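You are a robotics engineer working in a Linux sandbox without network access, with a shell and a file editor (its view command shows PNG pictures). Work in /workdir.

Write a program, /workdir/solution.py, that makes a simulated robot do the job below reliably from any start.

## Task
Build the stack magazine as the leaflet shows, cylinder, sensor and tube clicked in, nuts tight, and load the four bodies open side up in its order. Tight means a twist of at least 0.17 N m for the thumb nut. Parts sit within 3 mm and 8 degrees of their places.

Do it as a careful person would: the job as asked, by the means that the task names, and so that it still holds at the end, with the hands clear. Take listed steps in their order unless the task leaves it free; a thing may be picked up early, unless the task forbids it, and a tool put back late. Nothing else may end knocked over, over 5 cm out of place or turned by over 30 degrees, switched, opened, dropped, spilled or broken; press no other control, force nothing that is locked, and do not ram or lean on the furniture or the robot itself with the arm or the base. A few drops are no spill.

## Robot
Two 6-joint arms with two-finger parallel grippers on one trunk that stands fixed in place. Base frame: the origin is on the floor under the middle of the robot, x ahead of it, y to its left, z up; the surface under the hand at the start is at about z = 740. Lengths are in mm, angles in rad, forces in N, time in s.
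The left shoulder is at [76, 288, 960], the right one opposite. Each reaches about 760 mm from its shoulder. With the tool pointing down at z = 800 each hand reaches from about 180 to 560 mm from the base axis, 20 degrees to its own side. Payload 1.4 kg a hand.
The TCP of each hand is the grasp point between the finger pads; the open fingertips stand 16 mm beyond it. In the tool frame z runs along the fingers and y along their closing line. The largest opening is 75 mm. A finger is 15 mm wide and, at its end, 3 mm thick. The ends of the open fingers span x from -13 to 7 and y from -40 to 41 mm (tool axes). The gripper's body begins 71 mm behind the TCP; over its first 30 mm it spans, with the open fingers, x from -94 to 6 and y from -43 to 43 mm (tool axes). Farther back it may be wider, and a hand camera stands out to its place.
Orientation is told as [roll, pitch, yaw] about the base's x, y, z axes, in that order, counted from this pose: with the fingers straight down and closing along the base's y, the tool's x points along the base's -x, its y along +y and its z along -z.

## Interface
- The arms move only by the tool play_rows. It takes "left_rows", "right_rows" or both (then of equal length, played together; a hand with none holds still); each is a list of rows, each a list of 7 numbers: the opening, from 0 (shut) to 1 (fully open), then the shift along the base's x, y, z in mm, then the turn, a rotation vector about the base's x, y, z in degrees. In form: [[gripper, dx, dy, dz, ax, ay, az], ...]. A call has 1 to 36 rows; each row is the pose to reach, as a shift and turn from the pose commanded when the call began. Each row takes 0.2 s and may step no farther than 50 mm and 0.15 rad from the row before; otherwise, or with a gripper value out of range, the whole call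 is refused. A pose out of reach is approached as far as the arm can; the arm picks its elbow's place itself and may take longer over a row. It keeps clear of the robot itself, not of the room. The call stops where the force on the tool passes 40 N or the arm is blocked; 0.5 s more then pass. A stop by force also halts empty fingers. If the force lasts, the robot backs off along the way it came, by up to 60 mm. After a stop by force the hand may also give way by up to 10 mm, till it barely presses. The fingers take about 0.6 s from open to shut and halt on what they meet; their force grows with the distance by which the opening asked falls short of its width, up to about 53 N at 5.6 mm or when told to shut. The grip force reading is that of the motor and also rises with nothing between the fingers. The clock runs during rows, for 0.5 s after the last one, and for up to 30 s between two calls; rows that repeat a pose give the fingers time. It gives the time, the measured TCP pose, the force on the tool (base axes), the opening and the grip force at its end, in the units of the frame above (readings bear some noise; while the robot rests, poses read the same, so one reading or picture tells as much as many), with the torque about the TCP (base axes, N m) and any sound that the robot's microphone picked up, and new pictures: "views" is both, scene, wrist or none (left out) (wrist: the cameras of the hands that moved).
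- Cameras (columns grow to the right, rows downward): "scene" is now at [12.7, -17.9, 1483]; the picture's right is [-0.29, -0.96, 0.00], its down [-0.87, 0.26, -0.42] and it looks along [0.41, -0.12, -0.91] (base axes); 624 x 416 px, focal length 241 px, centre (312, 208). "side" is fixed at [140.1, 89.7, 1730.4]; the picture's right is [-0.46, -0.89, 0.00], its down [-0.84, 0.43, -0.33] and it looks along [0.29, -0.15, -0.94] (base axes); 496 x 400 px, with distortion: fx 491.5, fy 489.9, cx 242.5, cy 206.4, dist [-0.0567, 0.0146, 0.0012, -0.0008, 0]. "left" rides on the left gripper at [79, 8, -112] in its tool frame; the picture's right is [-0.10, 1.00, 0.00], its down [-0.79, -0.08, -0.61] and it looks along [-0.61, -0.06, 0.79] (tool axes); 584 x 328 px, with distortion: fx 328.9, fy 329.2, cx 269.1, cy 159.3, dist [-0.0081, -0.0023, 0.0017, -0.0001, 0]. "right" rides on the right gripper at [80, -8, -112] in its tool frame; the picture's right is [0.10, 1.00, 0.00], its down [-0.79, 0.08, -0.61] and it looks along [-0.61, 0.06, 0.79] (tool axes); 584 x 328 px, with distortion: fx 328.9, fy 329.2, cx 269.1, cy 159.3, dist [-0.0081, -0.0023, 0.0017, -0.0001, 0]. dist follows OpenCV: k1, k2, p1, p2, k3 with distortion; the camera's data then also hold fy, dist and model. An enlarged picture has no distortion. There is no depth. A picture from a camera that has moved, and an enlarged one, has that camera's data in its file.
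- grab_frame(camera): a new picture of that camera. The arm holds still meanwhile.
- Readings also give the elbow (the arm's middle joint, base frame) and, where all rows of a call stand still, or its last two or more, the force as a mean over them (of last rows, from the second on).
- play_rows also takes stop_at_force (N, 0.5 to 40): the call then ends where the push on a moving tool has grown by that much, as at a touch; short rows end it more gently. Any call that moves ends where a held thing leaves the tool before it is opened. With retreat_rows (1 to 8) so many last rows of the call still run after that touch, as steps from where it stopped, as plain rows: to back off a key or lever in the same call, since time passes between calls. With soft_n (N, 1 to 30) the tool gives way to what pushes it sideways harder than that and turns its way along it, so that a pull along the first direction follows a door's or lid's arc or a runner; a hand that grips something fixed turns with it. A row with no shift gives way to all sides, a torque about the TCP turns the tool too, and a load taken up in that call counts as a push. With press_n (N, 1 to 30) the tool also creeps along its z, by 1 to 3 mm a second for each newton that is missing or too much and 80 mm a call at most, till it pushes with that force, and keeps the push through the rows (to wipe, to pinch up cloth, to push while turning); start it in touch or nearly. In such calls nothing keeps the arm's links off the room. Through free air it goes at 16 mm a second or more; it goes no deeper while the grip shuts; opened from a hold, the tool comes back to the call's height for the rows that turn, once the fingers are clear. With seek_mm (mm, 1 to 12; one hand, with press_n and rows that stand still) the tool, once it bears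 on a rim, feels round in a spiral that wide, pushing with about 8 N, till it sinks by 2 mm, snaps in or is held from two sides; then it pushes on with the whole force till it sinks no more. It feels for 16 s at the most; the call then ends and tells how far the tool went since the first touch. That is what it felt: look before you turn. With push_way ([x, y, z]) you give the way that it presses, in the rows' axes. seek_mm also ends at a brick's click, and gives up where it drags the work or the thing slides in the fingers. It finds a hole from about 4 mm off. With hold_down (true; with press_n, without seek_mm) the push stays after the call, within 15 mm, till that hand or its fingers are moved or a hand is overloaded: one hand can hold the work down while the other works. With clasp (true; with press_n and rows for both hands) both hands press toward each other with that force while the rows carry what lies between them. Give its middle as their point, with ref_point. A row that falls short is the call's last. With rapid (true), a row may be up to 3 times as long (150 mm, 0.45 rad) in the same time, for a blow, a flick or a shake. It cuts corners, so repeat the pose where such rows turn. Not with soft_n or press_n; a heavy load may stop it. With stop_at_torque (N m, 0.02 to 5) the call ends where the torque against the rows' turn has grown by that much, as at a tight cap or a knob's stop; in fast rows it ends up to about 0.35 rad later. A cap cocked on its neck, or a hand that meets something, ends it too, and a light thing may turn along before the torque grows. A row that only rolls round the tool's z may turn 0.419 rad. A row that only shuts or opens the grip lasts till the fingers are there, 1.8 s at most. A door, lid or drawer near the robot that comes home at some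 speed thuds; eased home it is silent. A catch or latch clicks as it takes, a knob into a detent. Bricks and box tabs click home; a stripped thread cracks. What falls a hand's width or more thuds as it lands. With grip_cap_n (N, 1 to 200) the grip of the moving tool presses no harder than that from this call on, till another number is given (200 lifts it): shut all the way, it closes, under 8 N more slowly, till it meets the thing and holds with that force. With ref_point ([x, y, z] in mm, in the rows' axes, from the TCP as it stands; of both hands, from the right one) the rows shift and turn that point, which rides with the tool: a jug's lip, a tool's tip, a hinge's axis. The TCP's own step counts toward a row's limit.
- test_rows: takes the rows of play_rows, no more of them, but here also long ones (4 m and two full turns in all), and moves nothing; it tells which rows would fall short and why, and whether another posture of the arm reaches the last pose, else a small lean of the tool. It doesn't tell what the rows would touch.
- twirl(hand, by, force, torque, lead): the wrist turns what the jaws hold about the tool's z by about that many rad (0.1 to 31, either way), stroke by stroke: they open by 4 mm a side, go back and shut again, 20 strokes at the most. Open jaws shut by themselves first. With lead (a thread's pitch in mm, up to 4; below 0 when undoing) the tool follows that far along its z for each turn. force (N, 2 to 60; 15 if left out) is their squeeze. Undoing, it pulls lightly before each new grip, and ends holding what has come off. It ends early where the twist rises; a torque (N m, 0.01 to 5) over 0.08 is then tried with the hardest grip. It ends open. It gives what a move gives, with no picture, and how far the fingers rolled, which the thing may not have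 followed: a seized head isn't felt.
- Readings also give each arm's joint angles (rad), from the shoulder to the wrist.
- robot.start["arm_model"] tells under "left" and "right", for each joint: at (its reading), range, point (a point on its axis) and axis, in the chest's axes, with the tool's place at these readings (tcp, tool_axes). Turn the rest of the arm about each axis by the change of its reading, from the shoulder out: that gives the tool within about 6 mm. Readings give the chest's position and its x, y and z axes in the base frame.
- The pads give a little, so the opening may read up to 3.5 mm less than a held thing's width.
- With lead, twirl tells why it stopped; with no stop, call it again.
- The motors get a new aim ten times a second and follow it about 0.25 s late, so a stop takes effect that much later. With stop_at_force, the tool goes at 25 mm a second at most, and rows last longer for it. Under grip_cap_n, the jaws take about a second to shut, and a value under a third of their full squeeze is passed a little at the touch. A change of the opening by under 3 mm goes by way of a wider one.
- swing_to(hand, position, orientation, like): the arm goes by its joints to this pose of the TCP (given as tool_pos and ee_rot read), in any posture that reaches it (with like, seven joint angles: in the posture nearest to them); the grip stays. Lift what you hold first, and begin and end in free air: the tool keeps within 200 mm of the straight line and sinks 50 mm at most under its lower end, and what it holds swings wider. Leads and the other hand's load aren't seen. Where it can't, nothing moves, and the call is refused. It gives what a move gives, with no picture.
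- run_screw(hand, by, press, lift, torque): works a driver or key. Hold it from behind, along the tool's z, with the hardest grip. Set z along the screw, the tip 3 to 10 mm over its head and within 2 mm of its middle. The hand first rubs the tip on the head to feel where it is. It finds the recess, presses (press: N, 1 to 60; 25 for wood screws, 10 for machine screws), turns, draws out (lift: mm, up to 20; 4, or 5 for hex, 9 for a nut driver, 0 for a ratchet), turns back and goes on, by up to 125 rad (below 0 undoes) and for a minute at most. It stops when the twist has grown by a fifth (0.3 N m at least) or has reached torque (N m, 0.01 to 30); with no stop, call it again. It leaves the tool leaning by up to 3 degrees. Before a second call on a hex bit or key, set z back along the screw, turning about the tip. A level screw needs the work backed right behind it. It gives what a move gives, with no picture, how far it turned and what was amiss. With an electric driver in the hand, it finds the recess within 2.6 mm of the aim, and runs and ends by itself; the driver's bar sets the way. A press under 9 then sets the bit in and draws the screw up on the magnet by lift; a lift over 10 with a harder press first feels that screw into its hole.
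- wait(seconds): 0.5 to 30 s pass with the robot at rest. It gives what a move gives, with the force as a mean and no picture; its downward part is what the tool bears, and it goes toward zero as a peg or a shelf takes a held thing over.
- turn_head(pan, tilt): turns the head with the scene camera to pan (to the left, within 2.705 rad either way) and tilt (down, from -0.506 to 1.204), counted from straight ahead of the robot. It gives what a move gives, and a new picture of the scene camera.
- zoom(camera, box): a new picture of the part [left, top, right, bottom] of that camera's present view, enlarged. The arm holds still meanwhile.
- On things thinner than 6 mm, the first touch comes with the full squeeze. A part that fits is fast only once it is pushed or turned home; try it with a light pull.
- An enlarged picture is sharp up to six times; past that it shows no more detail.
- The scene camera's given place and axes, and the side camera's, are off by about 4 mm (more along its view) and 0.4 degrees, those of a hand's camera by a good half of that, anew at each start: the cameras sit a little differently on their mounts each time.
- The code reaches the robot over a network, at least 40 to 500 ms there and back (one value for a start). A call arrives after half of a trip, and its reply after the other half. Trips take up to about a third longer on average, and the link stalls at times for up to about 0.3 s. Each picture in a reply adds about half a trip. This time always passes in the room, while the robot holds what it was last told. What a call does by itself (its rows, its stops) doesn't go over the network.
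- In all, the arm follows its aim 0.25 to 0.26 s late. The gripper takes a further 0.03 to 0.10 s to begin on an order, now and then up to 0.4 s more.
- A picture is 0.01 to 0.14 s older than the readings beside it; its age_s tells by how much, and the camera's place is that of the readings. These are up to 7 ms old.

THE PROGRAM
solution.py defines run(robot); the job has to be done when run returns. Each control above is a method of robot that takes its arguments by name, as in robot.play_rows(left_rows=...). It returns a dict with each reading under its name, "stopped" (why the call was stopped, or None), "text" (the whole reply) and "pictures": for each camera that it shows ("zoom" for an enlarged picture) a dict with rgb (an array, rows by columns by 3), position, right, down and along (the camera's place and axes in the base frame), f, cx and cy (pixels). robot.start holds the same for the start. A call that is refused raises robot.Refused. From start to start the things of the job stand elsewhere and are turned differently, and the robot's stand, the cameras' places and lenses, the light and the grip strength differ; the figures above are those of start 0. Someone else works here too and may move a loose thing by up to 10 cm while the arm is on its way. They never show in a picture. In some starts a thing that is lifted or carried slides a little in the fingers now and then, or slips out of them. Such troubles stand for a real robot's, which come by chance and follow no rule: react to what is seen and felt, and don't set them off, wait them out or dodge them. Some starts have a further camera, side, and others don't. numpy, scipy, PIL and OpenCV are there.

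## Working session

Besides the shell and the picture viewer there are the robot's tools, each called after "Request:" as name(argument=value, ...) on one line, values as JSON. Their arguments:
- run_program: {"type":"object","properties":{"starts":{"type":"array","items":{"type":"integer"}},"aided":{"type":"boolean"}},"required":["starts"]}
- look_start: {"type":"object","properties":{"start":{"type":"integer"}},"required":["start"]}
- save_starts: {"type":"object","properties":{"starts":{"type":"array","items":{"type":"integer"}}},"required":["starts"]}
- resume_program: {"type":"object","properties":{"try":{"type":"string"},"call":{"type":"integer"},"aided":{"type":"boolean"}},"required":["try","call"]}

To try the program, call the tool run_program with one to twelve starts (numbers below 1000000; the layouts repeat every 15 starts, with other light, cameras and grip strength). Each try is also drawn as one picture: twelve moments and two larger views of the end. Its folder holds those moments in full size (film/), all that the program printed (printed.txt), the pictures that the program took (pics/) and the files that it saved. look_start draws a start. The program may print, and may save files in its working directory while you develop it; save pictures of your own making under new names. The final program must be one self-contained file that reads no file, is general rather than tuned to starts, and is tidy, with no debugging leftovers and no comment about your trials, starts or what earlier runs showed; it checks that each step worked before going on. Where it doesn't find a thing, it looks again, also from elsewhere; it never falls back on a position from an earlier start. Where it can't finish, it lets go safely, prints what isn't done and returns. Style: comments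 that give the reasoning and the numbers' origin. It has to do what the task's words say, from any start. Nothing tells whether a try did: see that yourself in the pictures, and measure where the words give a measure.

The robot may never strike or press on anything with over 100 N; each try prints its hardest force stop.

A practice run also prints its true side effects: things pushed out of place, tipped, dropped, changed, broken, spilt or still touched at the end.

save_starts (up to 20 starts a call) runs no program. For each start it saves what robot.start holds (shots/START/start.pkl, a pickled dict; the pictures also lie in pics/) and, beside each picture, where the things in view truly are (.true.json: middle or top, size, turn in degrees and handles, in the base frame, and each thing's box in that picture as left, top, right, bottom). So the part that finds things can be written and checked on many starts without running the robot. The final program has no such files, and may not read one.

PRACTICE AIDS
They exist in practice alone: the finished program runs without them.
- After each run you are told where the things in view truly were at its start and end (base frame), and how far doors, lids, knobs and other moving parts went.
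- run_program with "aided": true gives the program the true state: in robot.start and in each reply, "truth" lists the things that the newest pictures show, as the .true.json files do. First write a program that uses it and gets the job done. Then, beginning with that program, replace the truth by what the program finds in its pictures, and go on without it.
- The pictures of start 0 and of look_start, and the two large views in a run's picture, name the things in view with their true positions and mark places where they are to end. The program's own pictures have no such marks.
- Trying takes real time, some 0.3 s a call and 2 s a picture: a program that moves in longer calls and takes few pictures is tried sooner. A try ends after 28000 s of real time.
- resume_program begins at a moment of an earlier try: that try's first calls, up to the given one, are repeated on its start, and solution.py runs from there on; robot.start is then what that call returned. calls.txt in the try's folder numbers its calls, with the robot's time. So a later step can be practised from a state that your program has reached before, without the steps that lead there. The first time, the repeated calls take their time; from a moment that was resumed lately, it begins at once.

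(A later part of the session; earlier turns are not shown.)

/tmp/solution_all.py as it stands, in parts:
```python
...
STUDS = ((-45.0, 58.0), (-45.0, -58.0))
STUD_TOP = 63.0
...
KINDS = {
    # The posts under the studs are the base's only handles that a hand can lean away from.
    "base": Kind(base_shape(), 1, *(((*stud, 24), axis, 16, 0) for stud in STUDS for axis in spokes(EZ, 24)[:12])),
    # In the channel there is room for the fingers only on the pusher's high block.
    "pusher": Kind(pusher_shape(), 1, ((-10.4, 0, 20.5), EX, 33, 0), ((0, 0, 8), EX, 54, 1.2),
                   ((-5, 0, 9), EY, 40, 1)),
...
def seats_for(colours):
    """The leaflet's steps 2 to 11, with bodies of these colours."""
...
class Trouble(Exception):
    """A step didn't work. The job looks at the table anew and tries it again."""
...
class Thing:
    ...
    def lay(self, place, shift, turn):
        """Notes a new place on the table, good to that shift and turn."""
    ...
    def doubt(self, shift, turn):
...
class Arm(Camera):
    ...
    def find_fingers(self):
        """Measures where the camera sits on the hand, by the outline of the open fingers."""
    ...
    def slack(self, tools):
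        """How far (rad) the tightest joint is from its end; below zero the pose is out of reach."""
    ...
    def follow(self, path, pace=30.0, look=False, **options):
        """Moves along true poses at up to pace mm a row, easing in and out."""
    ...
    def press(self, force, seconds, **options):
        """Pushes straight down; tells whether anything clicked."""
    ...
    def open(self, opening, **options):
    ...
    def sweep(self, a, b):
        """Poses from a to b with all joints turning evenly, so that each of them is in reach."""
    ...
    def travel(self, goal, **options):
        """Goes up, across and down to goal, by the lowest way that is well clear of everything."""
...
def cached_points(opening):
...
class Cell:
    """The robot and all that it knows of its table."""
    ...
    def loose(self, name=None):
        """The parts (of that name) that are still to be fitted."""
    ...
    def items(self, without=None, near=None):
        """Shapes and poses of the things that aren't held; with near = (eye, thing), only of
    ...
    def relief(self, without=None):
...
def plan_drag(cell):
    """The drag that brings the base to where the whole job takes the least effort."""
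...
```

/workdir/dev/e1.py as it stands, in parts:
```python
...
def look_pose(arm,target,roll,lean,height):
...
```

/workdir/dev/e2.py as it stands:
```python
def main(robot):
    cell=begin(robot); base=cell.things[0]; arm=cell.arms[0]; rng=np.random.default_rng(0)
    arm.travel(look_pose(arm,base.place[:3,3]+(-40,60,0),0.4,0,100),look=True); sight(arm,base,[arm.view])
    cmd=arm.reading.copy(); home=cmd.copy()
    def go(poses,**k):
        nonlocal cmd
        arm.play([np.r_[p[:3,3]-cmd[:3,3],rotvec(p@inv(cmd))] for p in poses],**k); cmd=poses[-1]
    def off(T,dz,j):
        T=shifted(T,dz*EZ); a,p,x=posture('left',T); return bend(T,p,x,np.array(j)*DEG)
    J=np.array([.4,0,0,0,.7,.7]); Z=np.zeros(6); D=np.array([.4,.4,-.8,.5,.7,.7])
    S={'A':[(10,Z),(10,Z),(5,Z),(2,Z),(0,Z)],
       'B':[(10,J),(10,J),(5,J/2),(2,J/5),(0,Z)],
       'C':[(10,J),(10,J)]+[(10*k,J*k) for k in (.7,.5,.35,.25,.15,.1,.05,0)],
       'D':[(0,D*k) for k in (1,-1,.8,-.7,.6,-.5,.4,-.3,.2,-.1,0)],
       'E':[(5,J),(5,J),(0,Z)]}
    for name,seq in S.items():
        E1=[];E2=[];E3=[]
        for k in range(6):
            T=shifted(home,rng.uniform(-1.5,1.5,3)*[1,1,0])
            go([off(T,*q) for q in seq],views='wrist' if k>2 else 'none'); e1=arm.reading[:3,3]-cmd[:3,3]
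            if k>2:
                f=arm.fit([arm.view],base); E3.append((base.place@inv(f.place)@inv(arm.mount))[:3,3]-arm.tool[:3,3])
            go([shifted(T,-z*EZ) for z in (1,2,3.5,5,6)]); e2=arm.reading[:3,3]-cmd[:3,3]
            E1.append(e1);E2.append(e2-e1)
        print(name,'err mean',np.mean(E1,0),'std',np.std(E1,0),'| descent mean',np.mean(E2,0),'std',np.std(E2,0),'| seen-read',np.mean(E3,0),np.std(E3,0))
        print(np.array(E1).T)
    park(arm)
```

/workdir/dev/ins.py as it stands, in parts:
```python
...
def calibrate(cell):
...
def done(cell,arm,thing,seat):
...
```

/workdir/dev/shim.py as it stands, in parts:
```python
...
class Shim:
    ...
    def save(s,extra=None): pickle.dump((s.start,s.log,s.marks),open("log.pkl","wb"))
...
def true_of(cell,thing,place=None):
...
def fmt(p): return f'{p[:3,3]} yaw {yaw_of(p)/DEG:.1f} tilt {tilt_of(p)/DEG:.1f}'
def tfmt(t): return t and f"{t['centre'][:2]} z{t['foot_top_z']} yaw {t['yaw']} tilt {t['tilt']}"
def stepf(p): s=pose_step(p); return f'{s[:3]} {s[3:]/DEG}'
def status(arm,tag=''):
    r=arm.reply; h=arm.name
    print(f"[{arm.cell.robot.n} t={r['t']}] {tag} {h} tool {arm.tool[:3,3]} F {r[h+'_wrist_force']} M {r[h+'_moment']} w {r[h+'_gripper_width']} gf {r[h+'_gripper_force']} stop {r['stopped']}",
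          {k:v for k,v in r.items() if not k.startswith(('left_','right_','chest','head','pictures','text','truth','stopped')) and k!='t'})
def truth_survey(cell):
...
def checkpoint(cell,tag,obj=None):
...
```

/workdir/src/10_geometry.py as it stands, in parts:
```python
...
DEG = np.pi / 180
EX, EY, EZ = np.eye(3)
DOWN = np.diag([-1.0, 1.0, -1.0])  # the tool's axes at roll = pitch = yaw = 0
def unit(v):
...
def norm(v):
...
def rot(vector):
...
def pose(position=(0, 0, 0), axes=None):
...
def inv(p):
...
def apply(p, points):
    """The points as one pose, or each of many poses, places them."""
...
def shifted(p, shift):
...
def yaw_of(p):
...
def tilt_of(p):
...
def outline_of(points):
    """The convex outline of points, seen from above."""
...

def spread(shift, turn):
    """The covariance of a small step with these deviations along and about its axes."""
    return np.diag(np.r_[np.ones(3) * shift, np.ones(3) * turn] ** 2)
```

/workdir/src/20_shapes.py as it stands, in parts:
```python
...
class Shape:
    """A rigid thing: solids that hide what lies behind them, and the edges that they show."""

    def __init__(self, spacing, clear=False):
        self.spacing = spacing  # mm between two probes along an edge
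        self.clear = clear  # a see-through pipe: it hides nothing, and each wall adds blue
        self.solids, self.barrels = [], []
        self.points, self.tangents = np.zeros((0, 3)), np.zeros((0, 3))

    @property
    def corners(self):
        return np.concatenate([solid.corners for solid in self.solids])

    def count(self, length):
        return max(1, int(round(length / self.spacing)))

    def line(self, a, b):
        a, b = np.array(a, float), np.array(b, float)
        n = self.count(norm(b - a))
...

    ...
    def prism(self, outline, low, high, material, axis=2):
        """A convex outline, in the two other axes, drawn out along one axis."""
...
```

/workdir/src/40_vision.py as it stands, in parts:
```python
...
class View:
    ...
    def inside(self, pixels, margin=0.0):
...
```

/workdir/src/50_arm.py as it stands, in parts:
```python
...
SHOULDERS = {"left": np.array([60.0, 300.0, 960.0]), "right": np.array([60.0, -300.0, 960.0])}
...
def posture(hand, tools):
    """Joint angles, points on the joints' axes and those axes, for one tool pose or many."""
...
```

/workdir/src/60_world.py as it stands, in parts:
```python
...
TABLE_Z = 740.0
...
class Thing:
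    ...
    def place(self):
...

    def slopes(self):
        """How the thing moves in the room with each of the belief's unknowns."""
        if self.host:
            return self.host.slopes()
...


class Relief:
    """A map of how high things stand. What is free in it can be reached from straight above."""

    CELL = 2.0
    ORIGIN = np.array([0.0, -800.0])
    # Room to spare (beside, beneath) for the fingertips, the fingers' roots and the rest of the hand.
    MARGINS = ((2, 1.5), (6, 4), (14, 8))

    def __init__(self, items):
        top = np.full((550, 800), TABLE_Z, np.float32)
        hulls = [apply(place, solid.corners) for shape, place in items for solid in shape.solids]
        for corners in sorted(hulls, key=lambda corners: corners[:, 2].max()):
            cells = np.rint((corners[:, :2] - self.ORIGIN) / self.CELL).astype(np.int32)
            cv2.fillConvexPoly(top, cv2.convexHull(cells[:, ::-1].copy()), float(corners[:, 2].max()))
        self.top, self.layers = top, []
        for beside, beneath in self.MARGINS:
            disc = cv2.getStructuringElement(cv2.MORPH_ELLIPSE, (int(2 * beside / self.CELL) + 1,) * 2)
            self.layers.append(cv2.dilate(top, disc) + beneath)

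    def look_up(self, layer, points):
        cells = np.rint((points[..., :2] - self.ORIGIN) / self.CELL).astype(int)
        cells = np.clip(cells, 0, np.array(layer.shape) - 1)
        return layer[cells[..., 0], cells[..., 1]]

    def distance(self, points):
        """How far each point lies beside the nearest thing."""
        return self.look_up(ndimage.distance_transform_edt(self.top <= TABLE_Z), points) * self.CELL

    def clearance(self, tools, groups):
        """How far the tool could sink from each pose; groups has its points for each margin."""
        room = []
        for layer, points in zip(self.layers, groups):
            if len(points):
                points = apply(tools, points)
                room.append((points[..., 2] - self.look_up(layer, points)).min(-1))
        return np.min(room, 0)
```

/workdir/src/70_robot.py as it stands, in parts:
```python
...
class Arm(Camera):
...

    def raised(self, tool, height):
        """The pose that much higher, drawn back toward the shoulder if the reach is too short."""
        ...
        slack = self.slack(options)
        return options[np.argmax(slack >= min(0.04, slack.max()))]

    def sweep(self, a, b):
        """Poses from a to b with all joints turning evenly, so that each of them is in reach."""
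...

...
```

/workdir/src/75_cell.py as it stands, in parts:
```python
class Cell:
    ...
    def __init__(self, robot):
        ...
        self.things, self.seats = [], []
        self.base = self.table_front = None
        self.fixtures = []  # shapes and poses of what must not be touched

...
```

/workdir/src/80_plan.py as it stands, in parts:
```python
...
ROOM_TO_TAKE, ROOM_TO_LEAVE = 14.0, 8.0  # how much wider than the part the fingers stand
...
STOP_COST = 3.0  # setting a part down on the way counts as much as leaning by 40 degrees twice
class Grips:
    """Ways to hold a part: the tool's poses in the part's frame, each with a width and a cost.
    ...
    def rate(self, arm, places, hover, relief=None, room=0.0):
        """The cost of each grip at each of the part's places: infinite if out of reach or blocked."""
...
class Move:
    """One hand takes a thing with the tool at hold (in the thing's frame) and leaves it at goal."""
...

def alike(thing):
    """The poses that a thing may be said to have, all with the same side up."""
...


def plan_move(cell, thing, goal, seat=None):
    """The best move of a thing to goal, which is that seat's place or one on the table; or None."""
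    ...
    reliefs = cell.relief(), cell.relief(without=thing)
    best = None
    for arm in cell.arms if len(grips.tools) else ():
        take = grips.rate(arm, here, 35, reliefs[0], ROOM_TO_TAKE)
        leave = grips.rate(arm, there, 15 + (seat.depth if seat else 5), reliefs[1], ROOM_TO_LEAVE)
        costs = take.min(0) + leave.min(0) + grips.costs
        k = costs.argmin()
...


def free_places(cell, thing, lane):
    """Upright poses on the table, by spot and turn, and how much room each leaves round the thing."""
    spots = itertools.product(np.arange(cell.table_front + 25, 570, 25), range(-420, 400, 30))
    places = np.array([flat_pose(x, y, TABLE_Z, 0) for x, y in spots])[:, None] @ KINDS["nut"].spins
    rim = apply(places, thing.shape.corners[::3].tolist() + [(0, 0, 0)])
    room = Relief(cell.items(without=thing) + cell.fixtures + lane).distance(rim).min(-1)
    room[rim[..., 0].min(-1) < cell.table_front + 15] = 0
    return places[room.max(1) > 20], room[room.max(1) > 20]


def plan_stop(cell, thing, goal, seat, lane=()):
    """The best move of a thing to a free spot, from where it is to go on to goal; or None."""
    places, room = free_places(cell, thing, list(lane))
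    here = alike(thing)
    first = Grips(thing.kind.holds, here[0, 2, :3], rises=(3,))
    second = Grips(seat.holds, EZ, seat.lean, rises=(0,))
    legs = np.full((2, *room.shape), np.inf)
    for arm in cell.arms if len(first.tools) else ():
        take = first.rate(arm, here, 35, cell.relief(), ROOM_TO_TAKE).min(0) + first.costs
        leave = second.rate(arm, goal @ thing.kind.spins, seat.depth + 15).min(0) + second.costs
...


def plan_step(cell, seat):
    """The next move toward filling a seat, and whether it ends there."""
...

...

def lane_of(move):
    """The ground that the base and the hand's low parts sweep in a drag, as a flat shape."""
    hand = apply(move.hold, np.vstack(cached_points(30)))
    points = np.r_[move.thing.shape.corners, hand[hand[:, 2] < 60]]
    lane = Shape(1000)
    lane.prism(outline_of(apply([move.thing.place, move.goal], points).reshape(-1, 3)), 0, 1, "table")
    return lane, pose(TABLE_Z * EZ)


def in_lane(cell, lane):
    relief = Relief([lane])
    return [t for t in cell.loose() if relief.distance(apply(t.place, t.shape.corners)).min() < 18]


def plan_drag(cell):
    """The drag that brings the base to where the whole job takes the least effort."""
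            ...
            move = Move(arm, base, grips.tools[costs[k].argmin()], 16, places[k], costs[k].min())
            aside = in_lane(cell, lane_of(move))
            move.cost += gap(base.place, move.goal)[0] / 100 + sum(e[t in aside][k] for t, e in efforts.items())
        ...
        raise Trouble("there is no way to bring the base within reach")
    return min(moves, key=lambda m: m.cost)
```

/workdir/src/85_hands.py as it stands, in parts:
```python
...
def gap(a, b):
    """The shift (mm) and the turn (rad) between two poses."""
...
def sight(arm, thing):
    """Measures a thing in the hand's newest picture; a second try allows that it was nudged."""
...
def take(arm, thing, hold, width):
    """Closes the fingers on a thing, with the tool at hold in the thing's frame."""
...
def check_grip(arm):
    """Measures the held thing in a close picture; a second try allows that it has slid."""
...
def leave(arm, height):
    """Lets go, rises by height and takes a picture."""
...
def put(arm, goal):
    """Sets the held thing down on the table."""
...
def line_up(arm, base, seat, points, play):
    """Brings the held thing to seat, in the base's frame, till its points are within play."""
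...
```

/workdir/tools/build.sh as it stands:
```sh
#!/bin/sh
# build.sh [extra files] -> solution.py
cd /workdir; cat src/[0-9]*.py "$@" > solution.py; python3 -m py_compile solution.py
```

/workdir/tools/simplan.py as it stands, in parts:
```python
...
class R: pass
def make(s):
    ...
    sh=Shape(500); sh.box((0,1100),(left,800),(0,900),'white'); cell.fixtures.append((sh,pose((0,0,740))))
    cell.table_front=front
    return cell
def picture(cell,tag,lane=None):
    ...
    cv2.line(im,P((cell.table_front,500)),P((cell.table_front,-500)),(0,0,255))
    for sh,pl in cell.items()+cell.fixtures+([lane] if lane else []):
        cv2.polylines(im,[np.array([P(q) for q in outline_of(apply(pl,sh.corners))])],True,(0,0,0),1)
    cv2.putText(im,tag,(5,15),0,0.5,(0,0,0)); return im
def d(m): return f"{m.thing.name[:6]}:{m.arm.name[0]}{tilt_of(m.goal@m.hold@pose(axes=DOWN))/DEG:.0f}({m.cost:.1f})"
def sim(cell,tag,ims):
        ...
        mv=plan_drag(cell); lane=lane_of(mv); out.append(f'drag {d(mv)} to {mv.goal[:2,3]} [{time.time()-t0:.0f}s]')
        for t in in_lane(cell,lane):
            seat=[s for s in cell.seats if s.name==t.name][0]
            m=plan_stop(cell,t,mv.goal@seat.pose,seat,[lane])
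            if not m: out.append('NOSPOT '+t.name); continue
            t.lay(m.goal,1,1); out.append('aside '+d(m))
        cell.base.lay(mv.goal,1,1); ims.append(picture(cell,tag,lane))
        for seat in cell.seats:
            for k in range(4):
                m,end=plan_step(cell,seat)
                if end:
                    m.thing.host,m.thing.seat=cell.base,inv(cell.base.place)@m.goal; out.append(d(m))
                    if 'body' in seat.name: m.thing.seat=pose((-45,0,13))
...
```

```bash
cd /workdir && export OMP_NUM_THREADS=1 && python3 - <<'E'
p='src/10_geometry.py'; s=open(p).read()
s=s.replace('''def spread(shift''','''def beside(outline, points):
    """How far the nearest of the points lies outside a convex outline; below zero it is inside."""
    outward = unit(np.roll(outline, -1, 0) - outline)[:, ::-1] * [1, -1]
    return (points[:, :2] @ outward.T - (outward * outline).sum(1)).max(1).min()


def spread(shift''')
open(p,'w').write(s)
p='src/80_plan.py'; s=open(p).read()
a=s.index('def lane_of'); b=s.index('def plan_drag')
s=s[:a]+'''def lane_of(move):
    """The outline of the ground that the base and the hand's low parts sweep in a drag."""
    hand = apply(move.hold, np.vstack(cached_points(30)))
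    points = np.r_[move.thing.shape.corners, hand[hand[:, 2] < 60]]
    return outline_of(apply([move.thing.place, move.goal], points).reshape(-1, 3))


def in_lane(cell, lane):
    """The parts that a drag along this lane would come too near to."""
    now = outline_of(cell.base.corners)
    return [t for t in cell.loose() if beside(lane, t.corners) < min(18, beside(now, t.corners) - 1)]


'''+s[b:]
s=s.replace('''    room = Relief(cell.items(without=thing) + cell.fixtures + lane).distance(rim).min(-1)
''','''    ground = Shape(1000)
    if lane is not None:
        ground.prism(lane, TABLE_Z, TABLE_Z + 1, "table")
    room = Relief(cell.items(without=thing) + cell.fixtures + [(ground, pose())]).distance(rim).min(-1)
''').replace("def plan_stop(cell, thing, goal, seat, lane=()):","def plan_stop(cell, thing, goal, seat, lane=None):").replace("list(lane))","lane)")
open(p,'w').write(s)
p='src/60_world.py'; s=open(p).read()
s=s.replace('''    def slopes(self):''','''    @property
    def corners(self):
        return apply(self.place, self.shape.corners)

    def slopes(self):''')
open(p,'w').write(s)
p='src/20_shapes.py'; s=open(p).read()
s=s.replace('''    @property
    def corners(self):''','''    @functools.cached_property
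    def corners(self):''')
open(p,'w').write(s)
p='tools/simplan.py'; s=open(p).read()
s=s.replace("seat,[lane])","seat,lane)").replace("+([lane] if lane else [])","").replace("    cv2.putText(im,tag","    if lane is not None: cv2.polylines(im,[np.array([P(q) for q in lane])],True,(255,0,0),1)\n    cv2.putText(im,tag")
open(p,'w').write(s)
E
python3 - <<'E'
__name__='x'
exec(open('/workdir/tools/simplan.py').read())
print(beside(outline_of(np.array([[0,0,0],[1,0,0],[1,1,0],[0,1,0.]])),np.array([[3,.5,0]])),beside(outline_of(np.array([[0,0,0],[1,0,0],[1,1,0],[0,1,0.]])),np.array([[.5,.5,0]])))
cell=make(4); t=cell.loose('pusher')[0]; arm=cell.arms[0]; print(t.place[:3,3], cell.fixtures[0][1][:3,3])
g=Grips(t.kind.holds); T=t.place@g.tools
sl=arm.slack(T); sh=arm.slack(pose(35*EZ)@T); R=cell.relief()
for k in np.argsort(-np.minimum(sl,sh))[:16]:
    P=cached_points(min(g.widths[k]+14,75))
    print(g.widths[k],g.costs[k],f'lean {np.degrees(np.arccos(-T[k,2,2])):.0f} slack {sl[k]:.2f} {sh[k]:.2f}',[R.clearance(T[k],[p if i==j else () for j,p in enumerate(P)]).round(1) for i in range(3)],posture('left',T[k])[0])
st,log,m=pickle.load(open('runs/015_start19/log.pkl','rb'))
z=[r['pictures']['zoom'] for n,k,r in log if n=='zoom']
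M=np.vstack([np.hstack([p['rgb'] for p in z[:3]]),np.hstack([p['rgb'] for p in z[3:]])]); cv2.imwrite('/tmp/a.png',M[:,200:1500,::-1])
E
```

```text
2.0 -0.5
[719. 284. 740.] [830.  30. 740.]
33 0.15 lean 55 slack 0.37 0.37 [np.float64(-2.3), np.float64(14.1), np.float64(-6.1)] [-0.07  1.16  1.16 -0.11  0.27 -0.19]
33 0.3 lean 55 slack 0.37 0.37 [np.float64(-0.8), np.float64(15.6), np.float64(-4.6)] [-0.07  1.16  1.16 -0.11  0.27 -0.19]
33 0.0 lean 55 slack 0.37 0.37 [np.float64(-3.8), np.float64(12.6), np.float64(-7.6)] [-0.07  1.16  1.16 -0.11  0.27 -0.19]
33 0.45 lean 55 slack 0.37 0.37 [np.float64(0.7), np.float64(17.1), np.float64(-3.1)] [-0.07  1.15  1.16 -0.11  0.27 -0.19]
54 1.65 lean 55 slack 0.35 0.36 [np.float64(-11.1), np.float64(10.2), np.float64(-15.6)] [-0.09  1.2   1.12 -0.11  0.28 -0.21]
54 1.5 lean 55 slack 0.35 0.36 [np.float64(-12.6), np.float64(8.7), np.float64(-17.1)] [-0.09  1.2   1.12 -0.11  0.28 -0.21]
54 1.3499999999999999 lean 55 slack 0.35 0.36 [np.float64(-14.1), np.float64(7.2), np.float64(-18.6)] [-0.09  1.21  1.12 -0.12  0.28 -0.21]
54 1.2 lean 55 slack 0.35 0.36 [np.float64(-15.6), np.float64(5.7), np.float64(-20.1)] [-0.09  1.21  1.12 -0.12  0.28 -0.21]
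33 0.0 lean 50 slack 0.31 0.31 [np.float64(-3.8), np.float64(14.9), np.float64(5.6)] [-0.06  1.2   1.01  0.08  0.25 -0.21]
33 0.15 lean 50 slack 0.31 0.30 [np.float64(-2.3), np.float64(16.4), np.float64(7.1)] [-0.06  1.2   1.01  0.08  0.25 -0.21]
33 0.3 lean 50 slack 0.31 0.30 [np.float64(-0.8), np.float64(17.9), np.float64(8.6)] [-0.06  1.2   1.01  0.09  0.25 -0.21]
33 0.45 lean 50 slack 0.31 0.30 [np.float64(0.7), np.float64(19.4), np.float64(10.1)] [-0.06  1.19  1.01  0.09  0.25 -0.21]
54 1.2 lean 50 slack 0.29 0.29 [np.float64(-15.7), np.float64(7.6), np.float64(-6.9)] [-0.08  1.25  0.97  0.08  0.26 -0.22]
54 1.3499999999999999 lean 50 slack 0.29 0.29 [np.float64(-14.2), np.float64(9.1), np.float64(-5.4)] [-0.08  1.24  0.97  0.08  0.26 -0.22]
54 1.5 lean 50 slack 0.29 0.29 [np.float64(-12.7), np.float64(10.6), np.float64(-3.9)] [-0.08  1.24  0.97  0.08  0.26 -0.22]
54 1.65 lean 50 slack 0.29 0.29 [np.float64(-11.2), np.float64(12.1), np.float64(-2.4)] [-0.08  1.24  0.97  0.09  0.26 -0.22]
```

View /tmp/a.png

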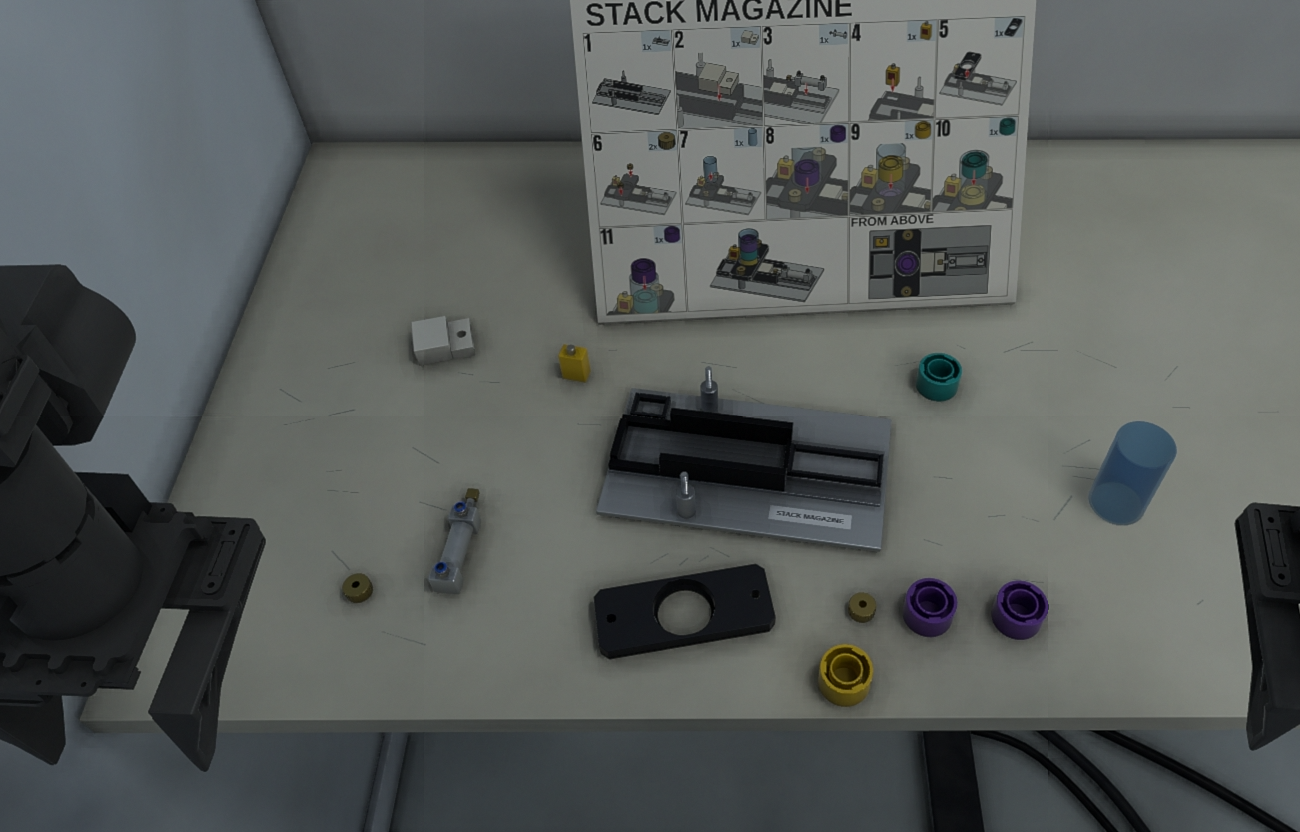

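```bash
cd /workdir && export OMP_NUM_THREADS=1 && python3 - <<'E'
p='src/60_world.py'; s=open(p).read()
s=s[:s.index('class Relief')]+'''class Relief:
    """A map, in mm squares, of how high things stand. What is free in it can be reached from above."""

    ORIGIN, SIZE = np.array([150, -600]), (800, 1150)
    # Room to spare (beside, beneath) for the fingertips, the fingers' roots and the rest of the hand.
    MARGINS = ((2, 1.5), (6, 4), (14, 8))

    def __init__(self, items):
        self.top = np.full(self.SIZE, TABLE_Z, np.float32)
        hulls = [apply(place, solid.corners) for shape, place in items for solid in shape.solids]
        for corners in sorted(hulls, key=lambda corners: corners[:, 2].max()):
            cells = np.rint(outline_of(corners) - self.ORIGIN).astype(np.int32)
            cv2.fillConvexPoly(self.top, cells[:, ::-1].copy(), float(corners[:, 2].max()))

    @functools.cached_property
    def layers(self):
        discs = (cv2.getStructuringElement(cv2.MORPH_ELLIPSE, (2 * side + 1,) * 2) for side, _ in self.MARGINS)
        return [cv2.dilate(self.top, disc) + beneath for disc, (_, beneath) in zip(discs, self.MARGINS)]

    def look_up(self, layer, points):
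        cells = np.clip(np.rint(points[..., :2] - self.ORIGIN).astype(int), 0, np.subtract(self.SIZE, 1))
        return layer[cells[..., 0], cells[..., 1]]

    def distance(self, points):
        """How far each point lies beside the nearest thing."""
        return self.look_up(cv2.distanceTransform(np.uint8(self.top <= TABLE_Z), cv2.DIST_L2, 5), points)

    def clearance(self, tools, groups):
        """How far the tool could sink from each pose; groups has its points for each margin."""
        room = []
        for layer, points in zip(self.layers, groups):
            if len(points):
                points = apply(tools, points)
                room.append((points[..., 2] - self.look_up(layer, points)).min(-1))
        return np.min(room, 0)
'''
open(p,'w').write(s)
p='src/80_plan.py'; s=open(p).read()
s=s.replace("here[0, 2, :3], rises=(3,))","here[0, 2, :3], rises=(1.5, 4.5))")
s=s.replace("    legs = np.full((2, *room.shape), np.inf)\n","    legs, relief = np.full((2, *room.shape), np.inf), cell.relief()\n").replace("first.rate(arm, here, 35, cell.relief(), ROOM","first.rate(arm, here, 35, relief, ROOM")
open(p,'w').write(s)
E
(python3 tools/simplan.py /tmp/a.png 0 1 2 3 4 5 6 7 > /tmp/p1.txt 2>&1 &  python3 tools/simplan.py /tmp/b.png 8 9 10 11 12 13 14 > /tmp/p2.txt 2>&1; wait); cat /tmp/p1.txt /tmp/p2.txt | sed 's/ | /|/g; s/([0-2]\.[0-9])//g'
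```

```text
0 drag base:l0(17.2) to [360.  60.] [7s]|aside bridge:l0(3.6)|aside cylind:r0(3.9)|pusher:l5|cylind:r0|sensor:l0|bridge:l0|STOP nut:r0(4.3)|nut:l0|nut:r0|tube:r5|purple:l0|yellow:l0|teal b:r10|purple:r10 [18s]
1 drag base:l0(13.5) to [406. 105.] [8s]|aside bridge:l0(4.1)|aside sensor:l0(3.9)|pusher:l0|cylind:l0|sensor:r0|bridge:l0|nut:l0|nut:l0|tube:r0|purple:l10|yellow:r15|teal b:r15|purple:r15 [14s]
2 drag base:r0(17.0) to [432. -60.] [7s]|aside purple:r0(3.8)|pusher:l10|STOP cylind:l0(3.7)|cylind:l0|STOP sensor:l15(4.1)|sensor:r5|bridge:l25|nut:r0|nut:r0|tube:r0|purple:r0|yellow:r0|teal b:r0|purple:r0 [16s]
3 drag base:l0(13.8) to [396.  45.] [4s]|aside bridge:r0(4.0)|STOP pusher:l5(3.7)|pusher:l10|cylind:l25|sensor:l5|bridge:r10|nut:l0|nut:l0|tube:r5|purple:r5|yellow:r5|teal b:r5|purple:r5 [8s]
4 drag base:l5(30.7) to [434.  90.] [1s]|aside bridge:l5(4.0)|aside cylind:l0(4.2)|aside nut:l5(4.7)|TROUBLE no hand can get at the pusher [6s]
5 drag base:l0(25.0) to [392.  15.] [7s]|aside bridge:l10(4.1)|aside nut:l20(3.9)|aside tube:r0(3.8)|STOP pusher:l0(3.8)|pusher:l0|STOP cylind:l30(9.9)|cylind:l0|sensor:l0|bridge:l0|nut:r0|STOP nut:l20(4.2)|nut:l0|tube:r0|purple:r5|yellow:r5|teal b:r5|purple:r5 [21s]
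6 drag base:l20(28.6) to [427.  45.] [2s]|aside pusher:l0(3.9)|aside bridge:l5(4.7)|aside sensor:l45(5.8)|pusher:l0|cylind:l10|TROUBLE no hand can get at the sensor [8s]
7 drag base:l0(16.9) to [334.  30.] [7s]|aside bridge:r0(3.7)|aside cylind:l0(3.8)|STOP pusher:l10(3.7)|pusher:l15|cylind:l5|sensor:l0|bridge:r0|nut:r0|nut:r0|tube:r0|purple:r0|yellow:r0|teal b:r0|STOP purple:r40(6.4)|purple:r0 [24s]
8 drag base:r15(14.4) to [392.   0.] [7s]|aside bridge:l0(3.8)|STOP pusher:l5(4.1)|pusher:l15|cylind:l5|sensor:l0|bridge:l0|nut:l0|nut:r0|tube:r0|purple:r5|yellow:r5|teal b:r5|purple:r5 [13s]
9 drag base:l20(25.3) to [440.  60.] [2s]|aside pusher:l0(3.8)|aside bridge:l0(4.3)|pusher:l0|cylind:l15|sensor:l5|bridge:l0|STOP nut:l30(5.7)|nut:l0|nut:r0|tube:r20|purple:r25|yellow:r35|teal b:l20|purple:r25 [8s]
10 drag base:l0(20.7) to [418.  15.] [9s]|aside bridge:l0(3.7)|aside yellow:r0(4.0)|STOP pusher:l0(3.9)|pusher:l0|STOP cylind:l5(4.2)|cylind:r5|sensor:l0|bridge:l0|nut:l0|nut:r0|tube:l0|purple:r10|yellow:r10|teal b:r10|purple:r10 [24s]
11 drag base:l0(22.8) to [372. 150.] [5s]|aside pusher:l5(3.7)|aside bridge:l0(4.3)|aside purple:r0(4.1)|pusher:l5|cylind:l15|sensor:l0|bridge:l0|nut:r0|STOP nut:r25(5.6)|nut:l0|tube:r5|purple:l0|yellow:l0|teal b:r10|purple:r10 [11s]
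12 drag base:l0(17.2) to [404.  15.] [7s]|aside bridge:l0(3.8)|STOP pusher:l0(3.7)|pusher:l0|STOP cylind:r30(9.7)|cylind:r0|sensor:l5|bridge:l0|nut:l0|nut:r0|tube:r5|purple:r5|yellow:r5|teal b:r5|purple:r5 [20s]
13 drag base:r10(24.1) to [396. 135.] [4s]|aside pusher:l10(3.7)|aside bridge:l0(4.0)|aside cylind:l0(5.0)|aside nut:r0(3.8)|pusher:l10|cylind:l5|sensor:r0|bridge:l0|nut:r0|STOP nut:r0(4.2)|nut:l0|tube:r5|purple:r10|yellow:r10|teal b:r10|purple:r25 [16s]
14 drag base:l0(13.3) to [406.  90.] [6s]|aside bridge:l5(4.0)|aside cylind:l5(4.0)|pusher:l0|cylind:l5|sensor:r5|bridge:l5|nut:l0|nut:r0|tube:r0|purple:r5|yellow:r5|teal b:r5|purple:r5 [12s]
```

View /tmp/a.png

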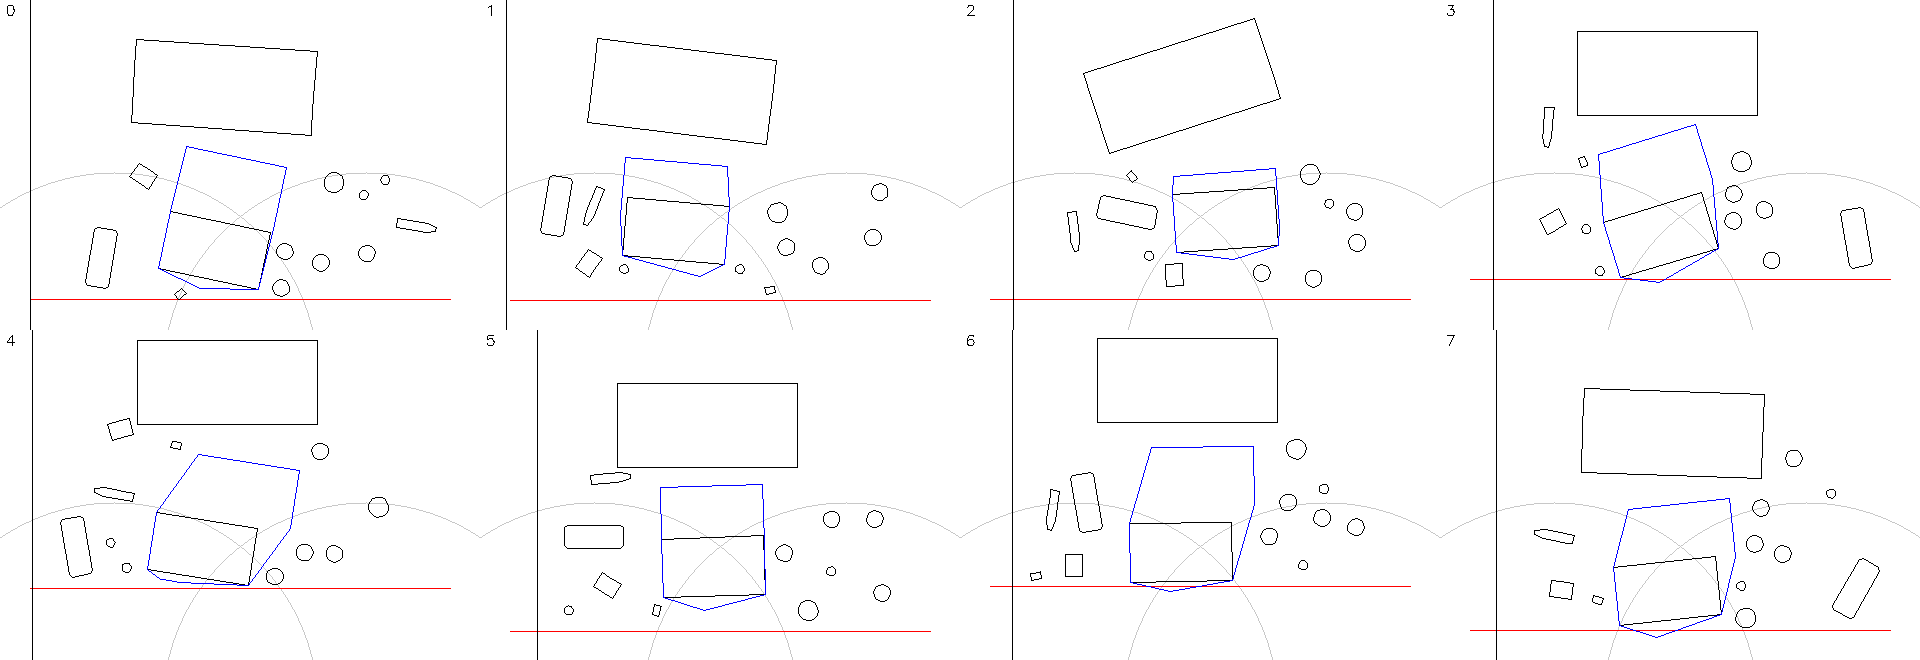

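```bash
cd /workdir && export OMP_NUM_THREADS=1 && python3 - <<'E'
p='src/80_plan.py'; s=open(p).read()
s=s.replace('''        leave = grips.rate(arm, there, 15 + (seat.depth if seat else 5), reliefs[1], ROOM_TO_LEAVE)
''','''        leave = grips.rate(arm, there, hover, reliefs[1], room)
''').replace('''    best = None
    for arm in cell.arms if len(grips.tools) else ():''','''    hover, room = (seat.depth + 15, ROOM_TO_LEAVE) if seat else (35, ROOM_TO_TAKE)
    best = None
    for arm in cell.arms if len(grips.tools) else ():''')
s=s.replace("range(-420, 400, 30))","np.arange(-420, cell.wall - 100, 30))")
a=s.index('def plan_step'); b=s.index('def plan_drag')
s=s[:a]+'''def lane_of(move):
    """The outline of the ground that a thing and the hand's low parts sweep on a straight way."""
    hand = apply(move.hold, np.vstack(cached_points(move.width + ROOM_TO_TAKE)))
    points = apply([move.thing.place, move.goal], np.r_[move.thing.shape.corners, hand]).reshape(-1, 3)
    return outline_of(points[points[:, 2] < TABLE_Z + 65])


def in_lane(cell, move):
    """The parts that are in the way of that move, the nearest to the robot first."""
    lane, now = lane_of(move), outline_of(move.thing.corners)
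    things = [t for t in cell.loose() if t is not move.thing
              and beside(lane, t.corners) < min(18, beside(now, t.corners) - 1)]
    return sorted(things, key=lambda t: t.place[0, 3])


def plan_aside(cell, move, base_place):
    """A move of one of the parts that are in another move's way."""
    for thing in in_lane(cell, move):
        seat = next(seat for seat in cell.seats if seat.name == thing.name and not seat.part)
        aside = plan_stop(cell, thing, base_place @ seat.pose, seat, lane_of(move))
        if aside:
            return aside
    raise Trouble(f"no hand can get at the {move.thing.name}")


def plan_step(cell, seat):
    """The next move toward filling a seat, and whether it ends there."""
    goal, things = cell.base.place @ seat.pose, cell.loose(seat.name)
    direct = cheapest(plan_move(cell, thing, goal, seat) for thing in things)
    if direct and direct.cost < STOP_COST + 1.5:
        return direct, True
    move = cheapest([direct] + [plan_stop(cell, thing, goal, seat) for thing in things])
    if move:
        return move, move is direct
    # Neighbours are in the way of the grip that would be the best without them.
    wishes = []
    for thing, arm in itertools.product(things, cell.arms):
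        here = alike(thing)
        grips = Grips(thing.kind.holds, here[0, 2, :3])
        relief = Relief([(t.shape, t.place) for t in cell.things if t is thing or t not in cell.loose()] + cell.fixtures)
        costs = grips.rate(arm, here, 35, relief, ROOM_TO_TAKE) + grips.costs
        wishes += [Move(arm, thing, inv(thing.place) @ here[j] @ grips.tools[k], grips.widths[k], thing.place, costs[j, k])
                   for j, k in np.argwhere(np.isfinite(costs))]
    if not wishes:
        raise Trouble(f"the {seat.name} is out of reach")
    return plan_aside(cell, cheapest(wishes), cell.base.place), False


def nut_slack(cell, places):
    """How well the studs can be reached from straight above, with the base at each of these places."""
    rolls = KINDS["nut"].spins @ pose(axes=DOWN)
    slack = [[arm.slack(places[:, None] @ pose((*stud, STUD_TOP + 20)) @ rolls) for arm in cell.arms] for stud in STUDS]
    return np.sort(slack)[..., -10].max(1).min(0)  # over more than half a turn of the hand


'''+s[b:]
s=s.replace("aside = in_lane(cell, lane_of(move))","aside = in_lane(cell, move)").replace("    return min(moves, key=lambda m: m.cost)\n","    return cheapest(moves)\n")
s=s.replace('''def alike(thing):''','''def cheapest(moves):
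    return min(filter(None, moves), key=lambda move: move.cost, default=None)


def alike(thing):''')
open(p,'w').write(s)
p='src/75_cell.py'; s=open(p).read()
s=s.replace("self.base = self.table_front = None","self.base = self.table_front = self.wall = None")
open(p,'w').write(s)
p='tools/simplan.py'; s=open(p).read()
s=s.replace("cell.table_front=front","cell.table_front=front; cell.wall=left")
a=s.index("        for t in in_lane"); b=s.index("        cell.base.lay(mv.goal")
s=s[:a]+'''        while in_lane(cell,mv):
            m=plan_aside(cell,mv,mv.goal); m.thing.lay(m.goal,1,1); out.append('aside '+d(m))
'''+s[b:]
s=s.replace("m.thing.host,m.thing.seat=","seat.part=m.thing; m.thing.host,m.thing.seat=").replace("for k in range(4):\n                m,end","for k in range(6):\n                m,end")
open(p,'w').write(s)

p='src/85_hands.py'; s=open(p).read()
s+='''    raise Trouble(f"the {arm.held.name} can't be lined up")
''' if 'lined up' not in s else ''
open(p,'w').write(s)
E
tail -12 src/85_hands.py; python3 tools/simplan.py /tmp/a.png 4 6 9 2>&1| sed 's/ | /|/g; s/([0-2]\.[0-9])//g'
```

```text
    """How far the worst of these points of a thing at place lies beside its goal."""
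    return np.linalg.norm((apply(place, points) - apply(goal, points))[:, :2], axis=1).max()


def line_up(arm, base, seat, points, play):
    """Brings the held thing to seat, in the base's frame, till its points are within play."""
    for attempt in range(6):
        arm.settle(base.place @ seat @ inv(arm.grip))
        sight(arm, base)
        if offset(arm.tool @ arm.grip, base.place @ seat, points) < play * (1 + attempt / 5):
            return
    raise Trouble(f"the {arm.held.name} can't be lined up")
4 drag base:l5(30.7) to [434.  90.] [2s]|aside bridge:l5(4.0)|aside nut:l5(4.4)|aside cylind:l0(5.3)|STOP pusher:l45(8.6)|pusher:l0|cylind:l0|STOP sensor:l35(6.8)|sensor:l0|bridge:l5|nut:l0|nut:l0|tube:r25|purple:l25|yellow:l0|teal b:r35|purple:r30 [12s]
6 drag base:l20(28.6) to [427.  45.] [2s]|aside bridge:l0(4.0)|aside pusher:l0(4.2)|aside sensor:l25(5.9)|pusher:l0|cylind:l10|sensor:l0|bridge:l0|STOP nut:r0(5.0)|nut:l0|nut:r0|STOP tube:r35(6.3)|tube:r5|purple:r15|yellow:r15|teal b:r15|purple:r15 [9s]
9 drag base:l20(25.3) to [440.  60.] [1s]|aside bridge:l0(3.9)|aside pusher:l0(4.3)|pusher:l0|cylind:l15|sensor:l5|bridge:l0|STOP nut:l30(5.7)|nut:l0|nut:r0|tube:r20|purple:r25|yellow:r35|teal b:l20|purple:r25 [8s]
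```

```bash
cd /workdir && export OMP_NUM_THREADS=1
cat >> src/85_hands.py <<'E'


def drag(move):
    """Pulls the base along by one of its posts, and looks every 40 mm that it follows."""
    arm, base = move.arm, move.thing
    take(arm, base, move.hold, move.width)
    arm.held = None  # it stays on the table
    way, tool = move.goal[:3, 3] - base.place[:3, 3], arm.tool
    count = int(norm(way) / 40) + 1
    for k in range(1, count + 1):
        before = arm.tool
        arm.follow([shifted(tool, way * k / count)], pace=8, look=True)
        base.lay(shifted(base.place, (arm.tool - before)[:3, 3] * [1, 1, 0]), 3, 3 * DEG)
        sight(arm, base)
    leave(arm, 55)
    base.doubt(2, 2 * DEG)
    sight(arm, base)
E
cat > dev/common.py <<'E'
def run(robot):
    robot=Shim(robot)
    try: main(robot)
    except Exception: print(traceback.format_exc()[-1200:])
    robot.save()
PARKS={'left':pose((230,315,980),DOWN),'right':pose((200,-400,980),rot(-35*DEG*EZ)@DOWN)}
def park(arm):
    if gap(arm.tool,PARKS[arm.name])[0]>40: arm.travel(PARKS[arm.name])
def begin(robot,front,left):
    cell=Cell(robot)
    for arm in cell.arms: print('fingers',arm.find_fingers(),stepf(inv(arm.given_mount)@arm.mount))
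    for arm in cell.arms: arm.follow(arm.sweep(arm.tool,PARKS[arm.name]))
    truth_survey(cell); cell.base=cell.things[0]; cell.table_front=front; cell.wall=left; cell.seats=seats_for(['purple','yellow','teal','purple']); return cell
def solo(arm):
    for a in arm.cell.arms:
        if a is not arm: park(a)
def d(m): return f"{m.thing.name}:{m.arm.name[0]} lean {tilt_of(m.goal@m.hold@pose(axes=DOWN))/DEG:.0f} w{m.width} cost {m.cost:.1f} to {m.goal[:2,3]} {yaw_of(m.goal)/DEG:.0f}"
def relocate(m):
    print('== relocate',d(m)); solo(m.arm); take(m.arm,m.thing,m.hold,m.width); put(m.arm,m.goal); print('   put',fmt(m.thing.place),'|',tfmt(true_of(m.arm.cell,m.thing)))
E
cat > dev/e4.py <<'E'
def fill(cell,seat,force=(10,15,22)):
    while True:
        m,end=plan_step(cell,seat)
        if end: break
        relocate(m)
    print('=====',d(m)); arm,thing,base=m.arm,m.thing,cell.base; solo(arm); S=inv(base.place)@m.goal
    take(arm,thing,m.hold,m.width); status(arm,'took')
    arm.travel(shifted(base.place@S,(seat.depth+12)*EZ)@inv(arm.grip),look=True); check_grip(arm); sight(arm,base)
    line_up(arm,base,shifted(S,(seat.depth+2.5)*EZ),thing.shape.corners*[1,1,0]*(len(thing.kind.spins)<3),seat.play)
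    print('lined',now(cell,arm,S)); checkpoint(cell,seat.name+' lined',(arm,thing,S,seat))
    if seat.name=='nut': return
    z=arm.tool
    arm.follow([shifted(z,-6*EZ)],pace=1.5); print('down',now(cell,arm,S)); status(arm)
    c=arm.press(6,2.4); print('press6',c,now(cell,arm,S)); status(arm)
    if (inv(base.place@S)@arm.tool@arm.grip)[2,3]>seat.depth-2:
        c=arm.press(10,1,seek_mm=3); print('seek',now(cell,arm,S)); status(arm); print(arm.reply['text'][:600])
    for f in force:
        if not c: c=arm.press(f,1.6); print('press',f,c,now(cell,arm,S)); status(arm)
    seat.part=thing; done(cell,arm,thing,S)
def main(robot):
    cell=begin(robot,240,500); calibrate(cell); checkpoint(cell,'cal')
    mv=plan_drag(cell); print('drag',d(mv))
    while in_lane(cell,mv): relocate(plan_aside(cell,mv,mv.goal))
    checkpoint(cell,'cleared',mv); solo(mv.arm)
    drag(mv); print('dragged',fmt(cell.base.place),'|',tfmt(true_of(cell,cell.base))); checkpoint(cell,'dragged')
    fill(cell,cell.seats[0],()); fill(cell,cell.seats[1]); fill(cell,cell.seats[2]); fill(cell,cell.seats[3],()); fill(cell,cell.seats[4])
E
sed -i "s/{k:v for k,v in r.items() if not k.startswith(('left_','right_',/{k:v for k,v in r.items() if 'joints allow' not in k and not k.startswith(('left_','right_',/" dev/shim.py
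tools/build.sh dev/shim.py dev/common.py dev/ins.py dev/e4.py
```

```text
(no output)
```

Request:
run_program(starts=[1], aided=true)

```text
start 1: the program ran to its end; ended at 7 s after 4 calls; force stops 0; side effects: none; picture: runs/016_start1/film.png
truly, at the start (base frame, mm): magazine base middle [501.0, 109.0, 771.0], turned 85.0 degrees; pusher block middle [329.0, 312.0, 751.0], turned 146.0 degrees; tube bridge middle [305.0, 72.0, 747.0], turned -5.0 degrees; wide-bore cylinder body middle [498.0, -380.0, 752.0], turned -73.0 degrees; wide-bore cylinder body middle [323.0, -239.0, 752.0], turned 119.0 degrees; wide-bore cylinder body middle [390.0, -364.0, 752.0], turned -37.0 degrees; wide-bore cylinder body middle [367.0, -158.0, 752.0], turned -22.0 degrees; feed cylinder middle [464.0, 302.0, 756.0], turned -22.0 degrees; light sensor middle [381.0, 206.0, 761.0], turned 57.0 degrees; thumb nut middle [315.0, 228.0, 746.0], turned -33.0 degrees; thumb nut middle [315.0, -47.0, 746.0], turned 121.0 degrees; stack tube middle [449.0, -138.0, 782.0], turned 127.0 degrees; magazine leaflet middle [738.0, 90.0, 873.0], turned -97.0 degrees
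truly, at the end (base frame, mm): magazine base middle [501.0, 109.0, 771.0], turned 85.0 degrees; pusher block middle [329.0, 312.0, 751.0], turned 146.0 degrees; tube bridge middle [305.0, 72.0, 747.0], turned -5.0 degrees; wide-bore cylinder body middle [498.0, -380.0, 752.0], turned -73.0 degrees; wide-bore cylinder body middle [323.0, -239.0, 752.0], turned 119.0 degrees; wide-bore cylinder body middle [390.0, -364.0, 752.0], turned -37.0 degrees; wide-bore cylinder body middle [367.0, -158.0, 752.0], turned -22.0 degrees; feed cylinder middle [464.0, 302.0, 756.0], turned -22.0 degrees; light sensor middle [381.0, 206.0, 761.0], turned 57.0 degrees; thumb nut middle [315.0, 228.0, 746.0], turned -33.0 degrees; thumb nut middle [315.0, -47.0, 746.0], turned 121.0 degrees; stack tube middle [449.0, -138.0, 782.0], turned 127.0 degrees
fingers True [ 1.71 -3.41  0.5 ] [ 0.02  0.02 -0.04]
fingers True [-0.7   1.78  3.3 ] [-0.12 -0.03 -0.04]
['base', 'pusher', 'bridge', 'purple body', 'yellow body', 'teal body', 'purple body', 'cylinder', 'sensor', 'nut', 'nut', 'tube']
Traceback (most recent call last):
  File "solution.py", line 1550, in run
    try: main(robot)
         ~~~~^^^^^^^
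  File "solution.py", line 1635, in main
    cell=begin(robot,240,500); calibrate(cell); checkpoint(cell,'cal')
                               ~~~~~~~~~^^^^^^
  File "solution.py", line 1582, in calibrate
    arm.travel(look_pose(arm,base.place[:3,3],roll,lean,h),look=True); sight(arm,base)
               ^^^^^^^^^
NameError: name 'look_pose' is not defined
```

```bash
cd /workdir && python3 - <<'E'
p='src/70_robot.py'; s=open(p).read()
s=s.replace('''    def sweep(self, a, b):''','''    def vantage(self, point, roll, height):
        """A pose above a point, or as near to that as the arm gets, with the hand rolled so far."""
        out = unit((point - SHOULDERS[self.name]) * [1, 1, 0])
        axes = rot(np.arctan2(out[1], out[0]) * EZ) @ rot(-15 * DEG * EY) @ rot(roll * EZ) @ DOWN
        return self.raised(pose(point - 10 * out, axes), height, 0.15)

    def sweep(self, a, b):''').replace("def raised(self, tool, height):","def raised(self, tool, height, least=0.04):").replace("min(0.04, slack.max())","min(least, slack.max())")
open(p,'w').write(s)
p='dev/ins.py'; s=open(p).read()
s=s.replace("look_pose(arm,base.place[:3,3],roll,lean,h)","arm.vantage(base.place[:3,3],roll,h)")
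open(p,'w').write(s)
E
tools/build.sh dev/shim.py dev/common.py dev/ins.py dev/e4.py
```

```text
(no output)
```

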